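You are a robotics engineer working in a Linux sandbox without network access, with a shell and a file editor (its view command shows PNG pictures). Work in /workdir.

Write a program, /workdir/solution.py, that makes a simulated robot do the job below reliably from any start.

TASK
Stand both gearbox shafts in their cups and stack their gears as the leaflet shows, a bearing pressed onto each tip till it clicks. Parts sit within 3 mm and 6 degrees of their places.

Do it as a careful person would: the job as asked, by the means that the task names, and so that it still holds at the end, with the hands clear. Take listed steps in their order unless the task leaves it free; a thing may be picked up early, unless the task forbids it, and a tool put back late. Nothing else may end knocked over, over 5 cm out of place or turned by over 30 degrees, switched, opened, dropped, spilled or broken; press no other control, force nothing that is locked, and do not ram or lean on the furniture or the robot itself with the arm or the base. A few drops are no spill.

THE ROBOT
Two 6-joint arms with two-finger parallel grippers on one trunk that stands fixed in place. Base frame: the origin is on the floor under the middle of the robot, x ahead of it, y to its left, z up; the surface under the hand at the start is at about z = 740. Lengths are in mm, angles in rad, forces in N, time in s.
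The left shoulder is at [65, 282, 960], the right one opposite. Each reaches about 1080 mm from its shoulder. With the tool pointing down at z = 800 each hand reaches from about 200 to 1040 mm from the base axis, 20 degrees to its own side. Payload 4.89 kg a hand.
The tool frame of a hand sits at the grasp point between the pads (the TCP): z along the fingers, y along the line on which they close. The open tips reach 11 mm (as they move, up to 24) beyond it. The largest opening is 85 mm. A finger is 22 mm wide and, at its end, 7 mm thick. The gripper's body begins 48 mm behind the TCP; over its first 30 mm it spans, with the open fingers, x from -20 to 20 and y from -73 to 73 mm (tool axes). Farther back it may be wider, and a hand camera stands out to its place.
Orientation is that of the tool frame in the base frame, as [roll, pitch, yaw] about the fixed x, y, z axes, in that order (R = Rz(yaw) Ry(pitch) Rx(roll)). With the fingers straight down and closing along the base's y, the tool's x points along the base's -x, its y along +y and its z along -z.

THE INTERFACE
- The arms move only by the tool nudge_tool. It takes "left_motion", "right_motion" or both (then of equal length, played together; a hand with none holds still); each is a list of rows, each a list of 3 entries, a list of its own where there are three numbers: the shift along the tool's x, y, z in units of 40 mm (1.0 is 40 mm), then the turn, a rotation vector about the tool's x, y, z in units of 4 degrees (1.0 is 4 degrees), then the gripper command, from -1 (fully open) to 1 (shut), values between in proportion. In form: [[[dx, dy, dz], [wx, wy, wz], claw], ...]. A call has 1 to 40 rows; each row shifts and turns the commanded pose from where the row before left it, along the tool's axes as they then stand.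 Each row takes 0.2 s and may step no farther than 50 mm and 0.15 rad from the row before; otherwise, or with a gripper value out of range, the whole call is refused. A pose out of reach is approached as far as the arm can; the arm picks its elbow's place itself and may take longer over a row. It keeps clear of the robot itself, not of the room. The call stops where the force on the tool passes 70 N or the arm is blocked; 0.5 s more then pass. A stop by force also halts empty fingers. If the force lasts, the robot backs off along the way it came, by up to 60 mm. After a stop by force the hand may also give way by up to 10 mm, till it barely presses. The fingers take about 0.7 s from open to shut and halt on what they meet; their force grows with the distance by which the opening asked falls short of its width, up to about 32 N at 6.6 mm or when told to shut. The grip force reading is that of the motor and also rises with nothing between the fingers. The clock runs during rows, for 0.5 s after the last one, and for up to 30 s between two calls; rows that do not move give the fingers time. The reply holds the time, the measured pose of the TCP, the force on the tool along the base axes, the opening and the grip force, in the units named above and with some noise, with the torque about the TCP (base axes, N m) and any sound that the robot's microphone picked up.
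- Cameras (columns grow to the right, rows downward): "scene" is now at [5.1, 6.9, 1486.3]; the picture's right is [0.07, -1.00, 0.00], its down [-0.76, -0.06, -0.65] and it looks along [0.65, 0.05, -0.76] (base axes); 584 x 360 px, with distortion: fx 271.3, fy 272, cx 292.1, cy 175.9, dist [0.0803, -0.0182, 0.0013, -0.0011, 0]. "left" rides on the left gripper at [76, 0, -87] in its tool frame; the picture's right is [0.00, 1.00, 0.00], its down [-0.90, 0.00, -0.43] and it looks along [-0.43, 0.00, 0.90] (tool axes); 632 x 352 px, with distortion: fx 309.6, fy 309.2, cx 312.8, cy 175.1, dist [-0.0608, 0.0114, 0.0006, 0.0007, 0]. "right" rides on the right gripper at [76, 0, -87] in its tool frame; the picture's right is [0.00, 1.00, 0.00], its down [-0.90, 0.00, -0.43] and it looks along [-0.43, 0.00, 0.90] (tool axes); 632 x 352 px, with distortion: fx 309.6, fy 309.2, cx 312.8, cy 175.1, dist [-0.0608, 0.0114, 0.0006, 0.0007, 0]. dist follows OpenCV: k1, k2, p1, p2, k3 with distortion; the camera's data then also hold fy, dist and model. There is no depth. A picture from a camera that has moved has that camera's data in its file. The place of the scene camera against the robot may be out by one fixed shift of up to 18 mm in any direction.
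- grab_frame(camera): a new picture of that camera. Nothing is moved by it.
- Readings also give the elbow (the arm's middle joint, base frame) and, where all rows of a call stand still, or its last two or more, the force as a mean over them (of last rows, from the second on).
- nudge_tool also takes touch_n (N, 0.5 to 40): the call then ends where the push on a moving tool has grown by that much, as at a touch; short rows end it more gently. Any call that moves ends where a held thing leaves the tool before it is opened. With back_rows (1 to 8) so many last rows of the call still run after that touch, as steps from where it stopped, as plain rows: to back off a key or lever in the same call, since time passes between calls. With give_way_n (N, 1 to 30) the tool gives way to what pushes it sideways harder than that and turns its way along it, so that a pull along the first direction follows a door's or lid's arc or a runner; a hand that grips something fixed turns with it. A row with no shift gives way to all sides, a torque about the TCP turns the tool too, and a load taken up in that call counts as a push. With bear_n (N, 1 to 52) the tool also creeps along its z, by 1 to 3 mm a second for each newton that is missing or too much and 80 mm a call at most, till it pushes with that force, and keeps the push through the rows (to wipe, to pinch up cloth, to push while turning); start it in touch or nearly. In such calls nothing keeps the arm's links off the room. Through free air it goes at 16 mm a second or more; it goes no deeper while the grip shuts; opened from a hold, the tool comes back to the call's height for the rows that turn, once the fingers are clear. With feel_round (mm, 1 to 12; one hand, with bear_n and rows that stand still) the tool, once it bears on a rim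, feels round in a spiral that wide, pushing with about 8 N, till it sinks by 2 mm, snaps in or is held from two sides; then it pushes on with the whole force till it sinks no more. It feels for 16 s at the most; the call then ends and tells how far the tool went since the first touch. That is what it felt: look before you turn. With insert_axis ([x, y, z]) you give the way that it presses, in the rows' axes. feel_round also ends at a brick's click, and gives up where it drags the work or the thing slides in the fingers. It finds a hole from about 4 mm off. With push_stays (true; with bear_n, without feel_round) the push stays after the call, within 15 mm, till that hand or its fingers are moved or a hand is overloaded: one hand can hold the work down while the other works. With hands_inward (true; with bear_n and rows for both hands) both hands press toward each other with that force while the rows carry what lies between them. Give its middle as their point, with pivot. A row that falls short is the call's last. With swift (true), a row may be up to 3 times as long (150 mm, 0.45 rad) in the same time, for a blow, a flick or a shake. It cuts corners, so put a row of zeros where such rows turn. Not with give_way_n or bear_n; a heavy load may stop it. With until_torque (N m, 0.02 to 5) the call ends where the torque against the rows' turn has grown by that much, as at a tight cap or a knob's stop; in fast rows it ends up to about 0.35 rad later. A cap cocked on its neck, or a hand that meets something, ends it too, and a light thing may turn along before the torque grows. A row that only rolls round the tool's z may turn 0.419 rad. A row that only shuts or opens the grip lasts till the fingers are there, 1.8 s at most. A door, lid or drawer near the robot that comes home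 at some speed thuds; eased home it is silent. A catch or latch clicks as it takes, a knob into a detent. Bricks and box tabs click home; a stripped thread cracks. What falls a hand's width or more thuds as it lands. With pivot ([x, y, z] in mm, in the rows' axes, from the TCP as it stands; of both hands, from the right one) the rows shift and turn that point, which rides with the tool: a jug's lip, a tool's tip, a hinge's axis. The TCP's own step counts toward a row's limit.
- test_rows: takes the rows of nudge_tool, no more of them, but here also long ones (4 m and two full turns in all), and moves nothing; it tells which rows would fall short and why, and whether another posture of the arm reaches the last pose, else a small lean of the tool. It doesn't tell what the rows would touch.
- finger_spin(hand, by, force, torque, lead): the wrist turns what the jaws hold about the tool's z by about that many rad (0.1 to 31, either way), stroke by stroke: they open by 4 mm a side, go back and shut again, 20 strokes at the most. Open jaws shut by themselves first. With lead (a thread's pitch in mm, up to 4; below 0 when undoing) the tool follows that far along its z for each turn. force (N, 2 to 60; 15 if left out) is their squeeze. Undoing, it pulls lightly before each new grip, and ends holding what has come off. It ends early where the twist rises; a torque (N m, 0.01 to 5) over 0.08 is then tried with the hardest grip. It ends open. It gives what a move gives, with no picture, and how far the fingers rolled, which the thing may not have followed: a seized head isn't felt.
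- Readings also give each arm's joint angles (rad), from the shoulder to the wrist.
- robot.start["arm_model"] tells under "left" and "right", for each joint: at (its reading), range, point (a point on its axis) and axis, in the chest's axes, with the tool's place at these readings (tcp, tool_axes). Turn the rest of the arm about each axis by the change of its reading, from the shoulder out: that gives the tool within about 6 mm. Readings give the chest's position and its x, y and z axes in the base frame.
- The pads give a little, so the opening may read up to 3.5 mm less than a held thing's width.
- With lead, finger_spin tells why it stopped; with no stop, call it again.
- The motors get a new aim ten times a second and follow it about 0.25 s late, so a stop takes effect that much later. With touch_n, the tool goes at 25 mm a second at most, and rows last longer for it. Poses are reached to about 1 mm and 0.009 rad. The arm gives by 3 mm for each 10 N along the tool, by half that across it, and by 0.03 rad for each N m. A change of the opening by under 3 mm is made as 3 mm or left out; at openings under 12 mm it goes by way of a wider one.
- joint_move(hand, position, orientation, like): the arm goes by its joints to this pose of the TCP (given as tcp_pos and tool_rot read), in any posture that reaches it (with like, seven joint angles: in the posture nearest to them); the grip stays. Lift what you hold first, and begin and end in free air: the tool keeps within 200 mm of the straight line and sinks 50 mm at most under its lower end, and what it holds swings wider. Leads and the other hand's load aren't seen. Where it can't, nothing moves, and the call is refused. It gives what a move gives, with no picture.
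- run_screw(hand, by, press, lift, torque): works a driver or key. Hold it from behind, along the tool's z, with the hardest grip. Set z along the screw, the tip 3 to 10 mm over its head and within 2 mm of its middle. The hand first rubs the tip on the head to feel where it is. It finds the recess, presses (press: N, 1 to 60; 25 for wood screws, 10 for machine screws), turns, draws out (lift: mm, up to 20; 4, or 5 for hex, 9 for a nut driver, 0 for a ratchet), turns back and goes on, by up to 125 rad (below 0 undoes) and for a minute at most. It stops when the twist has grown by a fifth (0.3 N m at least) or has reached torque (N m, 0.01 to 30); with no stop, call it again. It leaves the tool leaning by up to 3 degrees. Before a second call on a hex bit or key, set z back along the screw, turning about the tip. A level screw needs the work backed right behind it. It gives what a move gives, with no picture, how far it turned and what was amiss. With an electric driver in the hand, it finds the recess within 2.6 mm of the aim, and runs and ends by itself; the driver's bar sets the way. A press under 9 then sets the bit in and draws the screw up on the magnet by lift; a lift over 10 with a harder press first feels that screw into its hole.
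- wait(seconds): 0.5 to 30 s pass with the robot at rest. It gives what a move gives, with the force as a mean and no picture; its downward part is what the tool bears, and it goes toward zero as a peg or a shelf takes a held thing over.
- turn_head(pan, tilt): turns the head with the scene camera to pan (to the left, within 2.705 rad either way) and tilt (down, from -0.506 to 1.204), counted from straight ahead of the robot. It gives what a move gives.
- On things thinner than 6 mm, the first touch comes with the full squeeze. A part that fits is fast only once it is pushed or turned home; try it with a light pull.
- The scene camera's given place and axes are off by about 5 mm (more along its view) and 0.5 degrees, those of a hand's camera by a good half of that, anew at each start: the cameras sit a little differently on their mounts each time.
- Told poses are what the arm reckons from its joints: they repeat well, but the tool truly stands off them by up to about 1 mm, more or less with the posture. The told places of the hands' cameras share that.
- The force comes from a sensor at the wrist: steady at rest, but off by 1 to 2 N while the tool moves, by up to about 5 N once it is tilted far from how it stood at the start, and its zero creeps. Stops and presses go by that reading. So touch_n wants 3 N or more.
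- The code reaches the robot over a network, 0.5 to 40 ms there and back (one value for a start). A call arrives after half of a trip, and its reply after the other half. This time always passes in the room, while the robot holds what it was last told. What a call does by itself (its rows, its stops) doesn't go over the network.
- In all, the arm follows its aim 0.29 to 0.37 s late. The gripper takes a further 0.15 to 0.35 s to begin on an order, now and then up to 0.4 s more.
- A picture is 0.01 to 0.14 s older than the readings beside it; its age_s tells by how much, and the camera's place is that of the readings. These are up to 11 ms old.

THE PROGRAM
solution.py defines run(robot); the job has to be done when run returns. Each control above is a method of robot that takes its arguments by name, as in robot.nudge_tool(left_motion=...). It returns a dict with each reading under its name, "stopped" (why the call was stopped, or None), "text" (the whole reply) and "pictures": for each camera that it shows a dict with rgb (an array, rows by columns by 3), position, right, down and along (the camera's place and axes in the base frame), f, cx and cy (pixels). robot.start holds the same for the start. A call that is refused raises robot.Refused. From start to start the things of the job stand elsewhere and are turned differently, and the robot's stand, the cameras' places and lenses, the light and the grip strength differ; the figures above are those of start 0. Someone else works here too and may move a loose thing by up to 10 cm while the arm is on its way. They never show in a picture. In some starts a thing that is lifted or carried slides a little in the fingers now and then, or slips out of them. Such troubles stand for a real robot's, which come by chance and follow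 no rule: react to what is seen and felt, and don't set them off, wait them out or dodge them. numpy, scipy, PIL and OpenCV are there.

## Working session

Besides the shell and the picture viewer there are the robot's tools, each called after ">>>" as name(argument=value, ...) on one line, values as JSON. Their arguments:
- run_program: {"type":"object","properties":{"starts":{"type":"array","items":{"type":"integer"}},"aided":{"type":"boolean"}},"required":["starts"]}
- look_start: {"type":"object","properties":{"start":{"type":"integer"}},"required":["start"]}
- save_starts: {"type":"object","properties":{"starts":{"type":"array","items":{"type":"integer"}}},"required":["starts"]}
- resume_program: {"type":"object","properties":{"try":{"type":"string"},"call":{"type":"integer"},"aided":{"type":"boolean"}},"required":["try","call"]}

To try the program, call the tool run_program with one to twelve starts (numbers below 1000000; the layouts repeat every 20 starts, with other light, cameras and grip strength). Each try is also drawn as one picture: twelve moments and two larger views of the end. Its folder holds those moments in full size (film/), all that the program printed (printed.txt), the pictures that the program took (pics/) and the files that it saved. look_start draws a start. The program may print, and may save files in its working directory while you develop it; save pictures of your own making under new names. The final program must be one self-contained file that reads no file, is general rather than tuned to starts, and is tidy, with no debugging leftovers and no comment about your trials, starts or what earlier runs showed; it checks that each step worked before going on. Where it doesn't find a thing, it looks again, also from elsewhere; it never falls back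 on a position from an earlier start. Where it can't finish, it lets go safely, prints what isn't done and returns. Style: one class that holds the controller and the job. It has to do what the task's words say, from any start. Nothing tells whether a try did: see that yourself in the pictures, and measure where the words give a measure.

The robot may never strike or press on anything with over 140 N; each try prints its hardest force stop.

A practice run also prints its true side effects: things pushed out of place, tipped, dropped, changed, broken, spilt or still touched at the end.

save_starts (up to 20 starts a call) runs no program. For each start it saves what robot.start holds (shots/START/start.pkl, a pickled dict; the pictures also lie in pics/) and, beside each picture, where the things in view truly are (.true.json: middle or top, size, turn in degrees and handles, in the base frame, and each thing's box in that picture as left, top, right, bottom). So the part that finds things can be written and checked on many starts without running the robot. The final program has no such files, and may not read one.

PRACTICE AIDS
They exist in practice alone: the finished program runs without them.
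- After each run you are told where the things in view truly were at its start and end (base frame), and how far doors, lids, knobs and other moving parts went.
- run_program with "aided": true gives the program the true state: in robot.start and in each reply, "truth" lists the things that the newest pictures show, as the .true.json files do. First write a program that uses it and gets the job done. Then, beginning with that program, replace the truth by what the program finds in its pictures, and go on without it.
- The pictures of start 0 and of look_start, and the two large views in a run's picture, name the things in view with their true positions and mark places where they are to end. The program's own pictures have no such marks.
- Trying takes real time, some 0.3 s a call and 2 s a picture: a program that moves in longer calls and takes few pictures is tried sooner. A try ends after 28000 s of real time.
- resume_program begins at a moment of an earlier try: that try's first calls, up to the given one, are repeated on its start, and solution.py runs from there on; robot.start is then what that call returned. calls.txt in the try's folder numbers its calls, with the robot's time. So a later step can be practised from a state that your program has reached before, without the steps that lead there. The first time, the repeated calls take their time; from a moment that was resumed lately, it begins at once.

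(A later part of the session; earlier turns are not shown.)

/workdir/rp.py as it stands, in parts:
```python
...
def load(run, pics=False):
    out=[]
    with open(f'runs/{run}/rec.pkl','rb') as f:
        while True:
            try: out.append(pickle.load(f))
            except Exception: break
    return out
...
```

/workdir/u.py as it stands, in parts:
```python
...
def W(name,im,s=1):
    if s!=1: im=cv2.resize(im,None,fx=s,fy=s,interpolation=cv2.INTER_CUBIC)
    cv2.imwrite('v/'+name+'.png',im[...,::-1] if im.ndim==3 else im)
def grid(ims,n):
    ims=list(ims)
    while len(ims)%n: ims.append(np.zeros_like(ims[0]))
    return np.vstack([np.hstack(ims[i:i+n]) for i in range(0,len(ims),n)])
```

View /workdir/v/a.png

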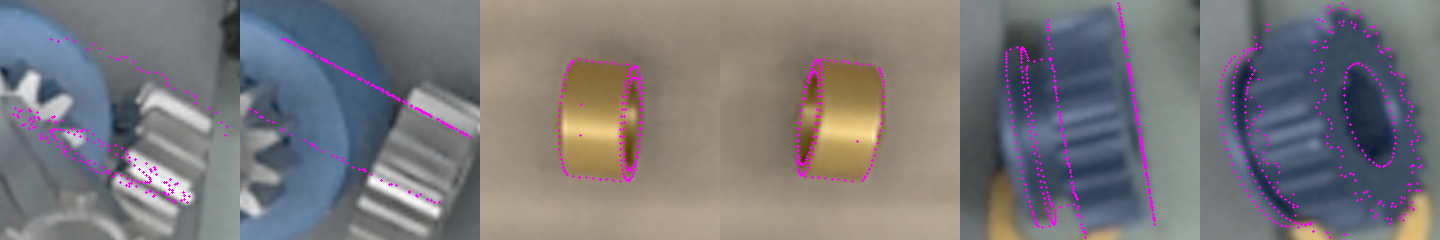

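```bash
cd /workdir && python - <<'E'
import pickle,glob,json,numpy as np
s=pickle.load(open('shots/0/start.pkl','rb')); am=s['arm_model']; print(type(am['left']), am['left'].keys() if isinstance(am['left'],dict) else ''); print(str(am['left'])[:400]); print([k for k in s if 'chest' in k])
for i in range(20):
    T={}
    for f in glob.glob(f'shots/{i}/pics/*.true.json'):
        d=json.load(open(f)); d=d if isinstance(d,list) else d.get('things',d)
        for t in d: T[t['name']]=t
    if i==0: print(list(T))
    st=[t for n,t in T.items() if 'stand' in n][:1]
    print(i,[(n,(np.array(t.get('centre',t.get('top')))-(st[0].get('centre') if st else 0)).round().tolist(),t.get('size')) for n,t in T.items() if not any(w in n for w in('gear','shaft','washer','table'))])
E
cat scramble.py | head -50
```

```text
<class 'dict'> dict_keys(['at', 'range', 'point', 'axis', 'slides', 'tcp', 'tool_axes'])
{'at': [-0.03752, 0.27105, 0.0, 1.47777, 1.74917, 1.5708, -0.03787], 'range': [[-2.96706, 2.96706], [-1.65806, 1.95477], [0.0, 0.0], [0.03491, 2.86234], [-1.15192, 4.76475], [-2.96706, 2.96706], [-3.05433, 3.05433]], 'point': [[60.0, 420.0, 0.0], [65.2, 282.1, 0.0], [65.2, 282.1, 0.0], [174.0, 417.3, 409.5], [559.5, 431.8, 340.1], [564.3, 304.9, 340.1], [664.2, 308.6, 240.1]], 'axis': [[0.0, 0.0, 
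['chest position', 'chest axes']
['pinion shaft', 'flanged shaft', 'thrust washer', 'drilled gear', 'necked gear', 'shaft collar', 'small gear', 'gear bush', 'large drilled gear', 'plain gear', 'large plain gear']
0 []
1 []
2 []
3 []
4 []
5 []
6 []
7 []
8 []
9 []
10 []
11 []
12 []
13 []
14 []
15 []
16 []
17 []
18 []
19 []

def scramble(j):
    rng = np.random.default_rng(int(abs(j.reply['left_tcp_pos'][0] * 10 + j.reply['right_tcp_pos'][1] * 1000)))
    j.set_up()
    mode = int(rng.integers(4)); log('MODE', mode)
    def drop(hand, kind, cup):
        a = j.aim[hand]; top = pose((j.clear_height() - a[2, 3]) * UP) @ a
        goal = j.over(cup, 10 if kind in SHAFTS else TIP + 13); goal[2, 3] = top[2, 3]
        u = rng.uniform(0.15, 0.95); tilt = 0
        if rng.random() < 0.2: goal = top
        else:
            j.rise(hand)
            if mode % 2 and kind not in SHAFTS: tilt = rng.uniform(0, 50); goal = goal @ pose(axes=turn(y=tilt))
        play = j.play
        def loose_play(hand, steps, **o):
            k = int(u * max(len(steps) - 2, 1))
            rows = [[(s[:3, 3] / 40).tolist(), (np.degrees(Rotation.from_matrix(s[:3, :3]).as_rotvec()) / 4).tolist(), 1 if i < k else 1 - 2 * (kind.width + 12) / 85] for i, s in enumerate(steps)]
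            j.reply = j.robot.nudge_tool(**{hand + '_motion': rows}); return True
        j.play = loose_play; j.move(hand, goal); del j.play
        j.load = None; j.grip(hand, 85); log('DROP', kind.name, int(tilt))
    todo = list(LEAFLET)
    if mode < 2:
        for kind, cup in todo[:2]: j.install(kind, cup)
        todo = todo[2:]
    else: todo = todo[2:] + todo[:2]
    for kind, cup in todo:
        thing = j.choose(kind, cup)
        if not thing: continue
        j.forget(thing)
        seen, views = j.inspect_shaft(thing) if kind in SHAFTS else (thing, None)
        hand = j.hand_for(middle(thing))
        if seen and j.pick(hand, seen, views): drop(hand, kind, cup)
        j.load = None
    log('SURVEY'); known = {}; look = j.look
    def note(hand):
        v = look(hand); known.update({tuple(t['centre']): t for t in G.rec.truth}); return v
    j.look = note
    j.survey((-225, -65, 95), (120, 360)); done = []
    for t in sorted(known.values(), key=lambda t: -t['centre'][1]):
        c = np.array(t['centre'])
        if 'cloth' not in t['name'] and c[2] > 730 and all(norm(c - d) > 5 for d in done) and not j.on_leaflet(c) and abs(c[2] - 822) > 1:
            done.append(c); j.look_about(c); log('CLOSE', t['name'], c, t['tilt'])
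def run(robot):
    G.rec = Rec(robot); G.out = open('log.txt', 'w'); j = GearboxJob(G.rec); su = j.set_up
    def set_up(): su(); del j.set_up; save_state(j)
    j.set_up = set_up
    scramble(j); finish()
```

```bash
cd /workdir && python - <<'E'
from u import *
import glob
ims=[cv2.resize(cv2.imread(glob.glob(f'shots/{i}/pics/*scene.png')[0])[...,::-1][60:330,60:524],None,fx=.66,fy=.66,interpolation=cv2.INTER_AREA) for i in range(20)]
W('a',grid(ims,5))
E
```

```text
(no output)
```

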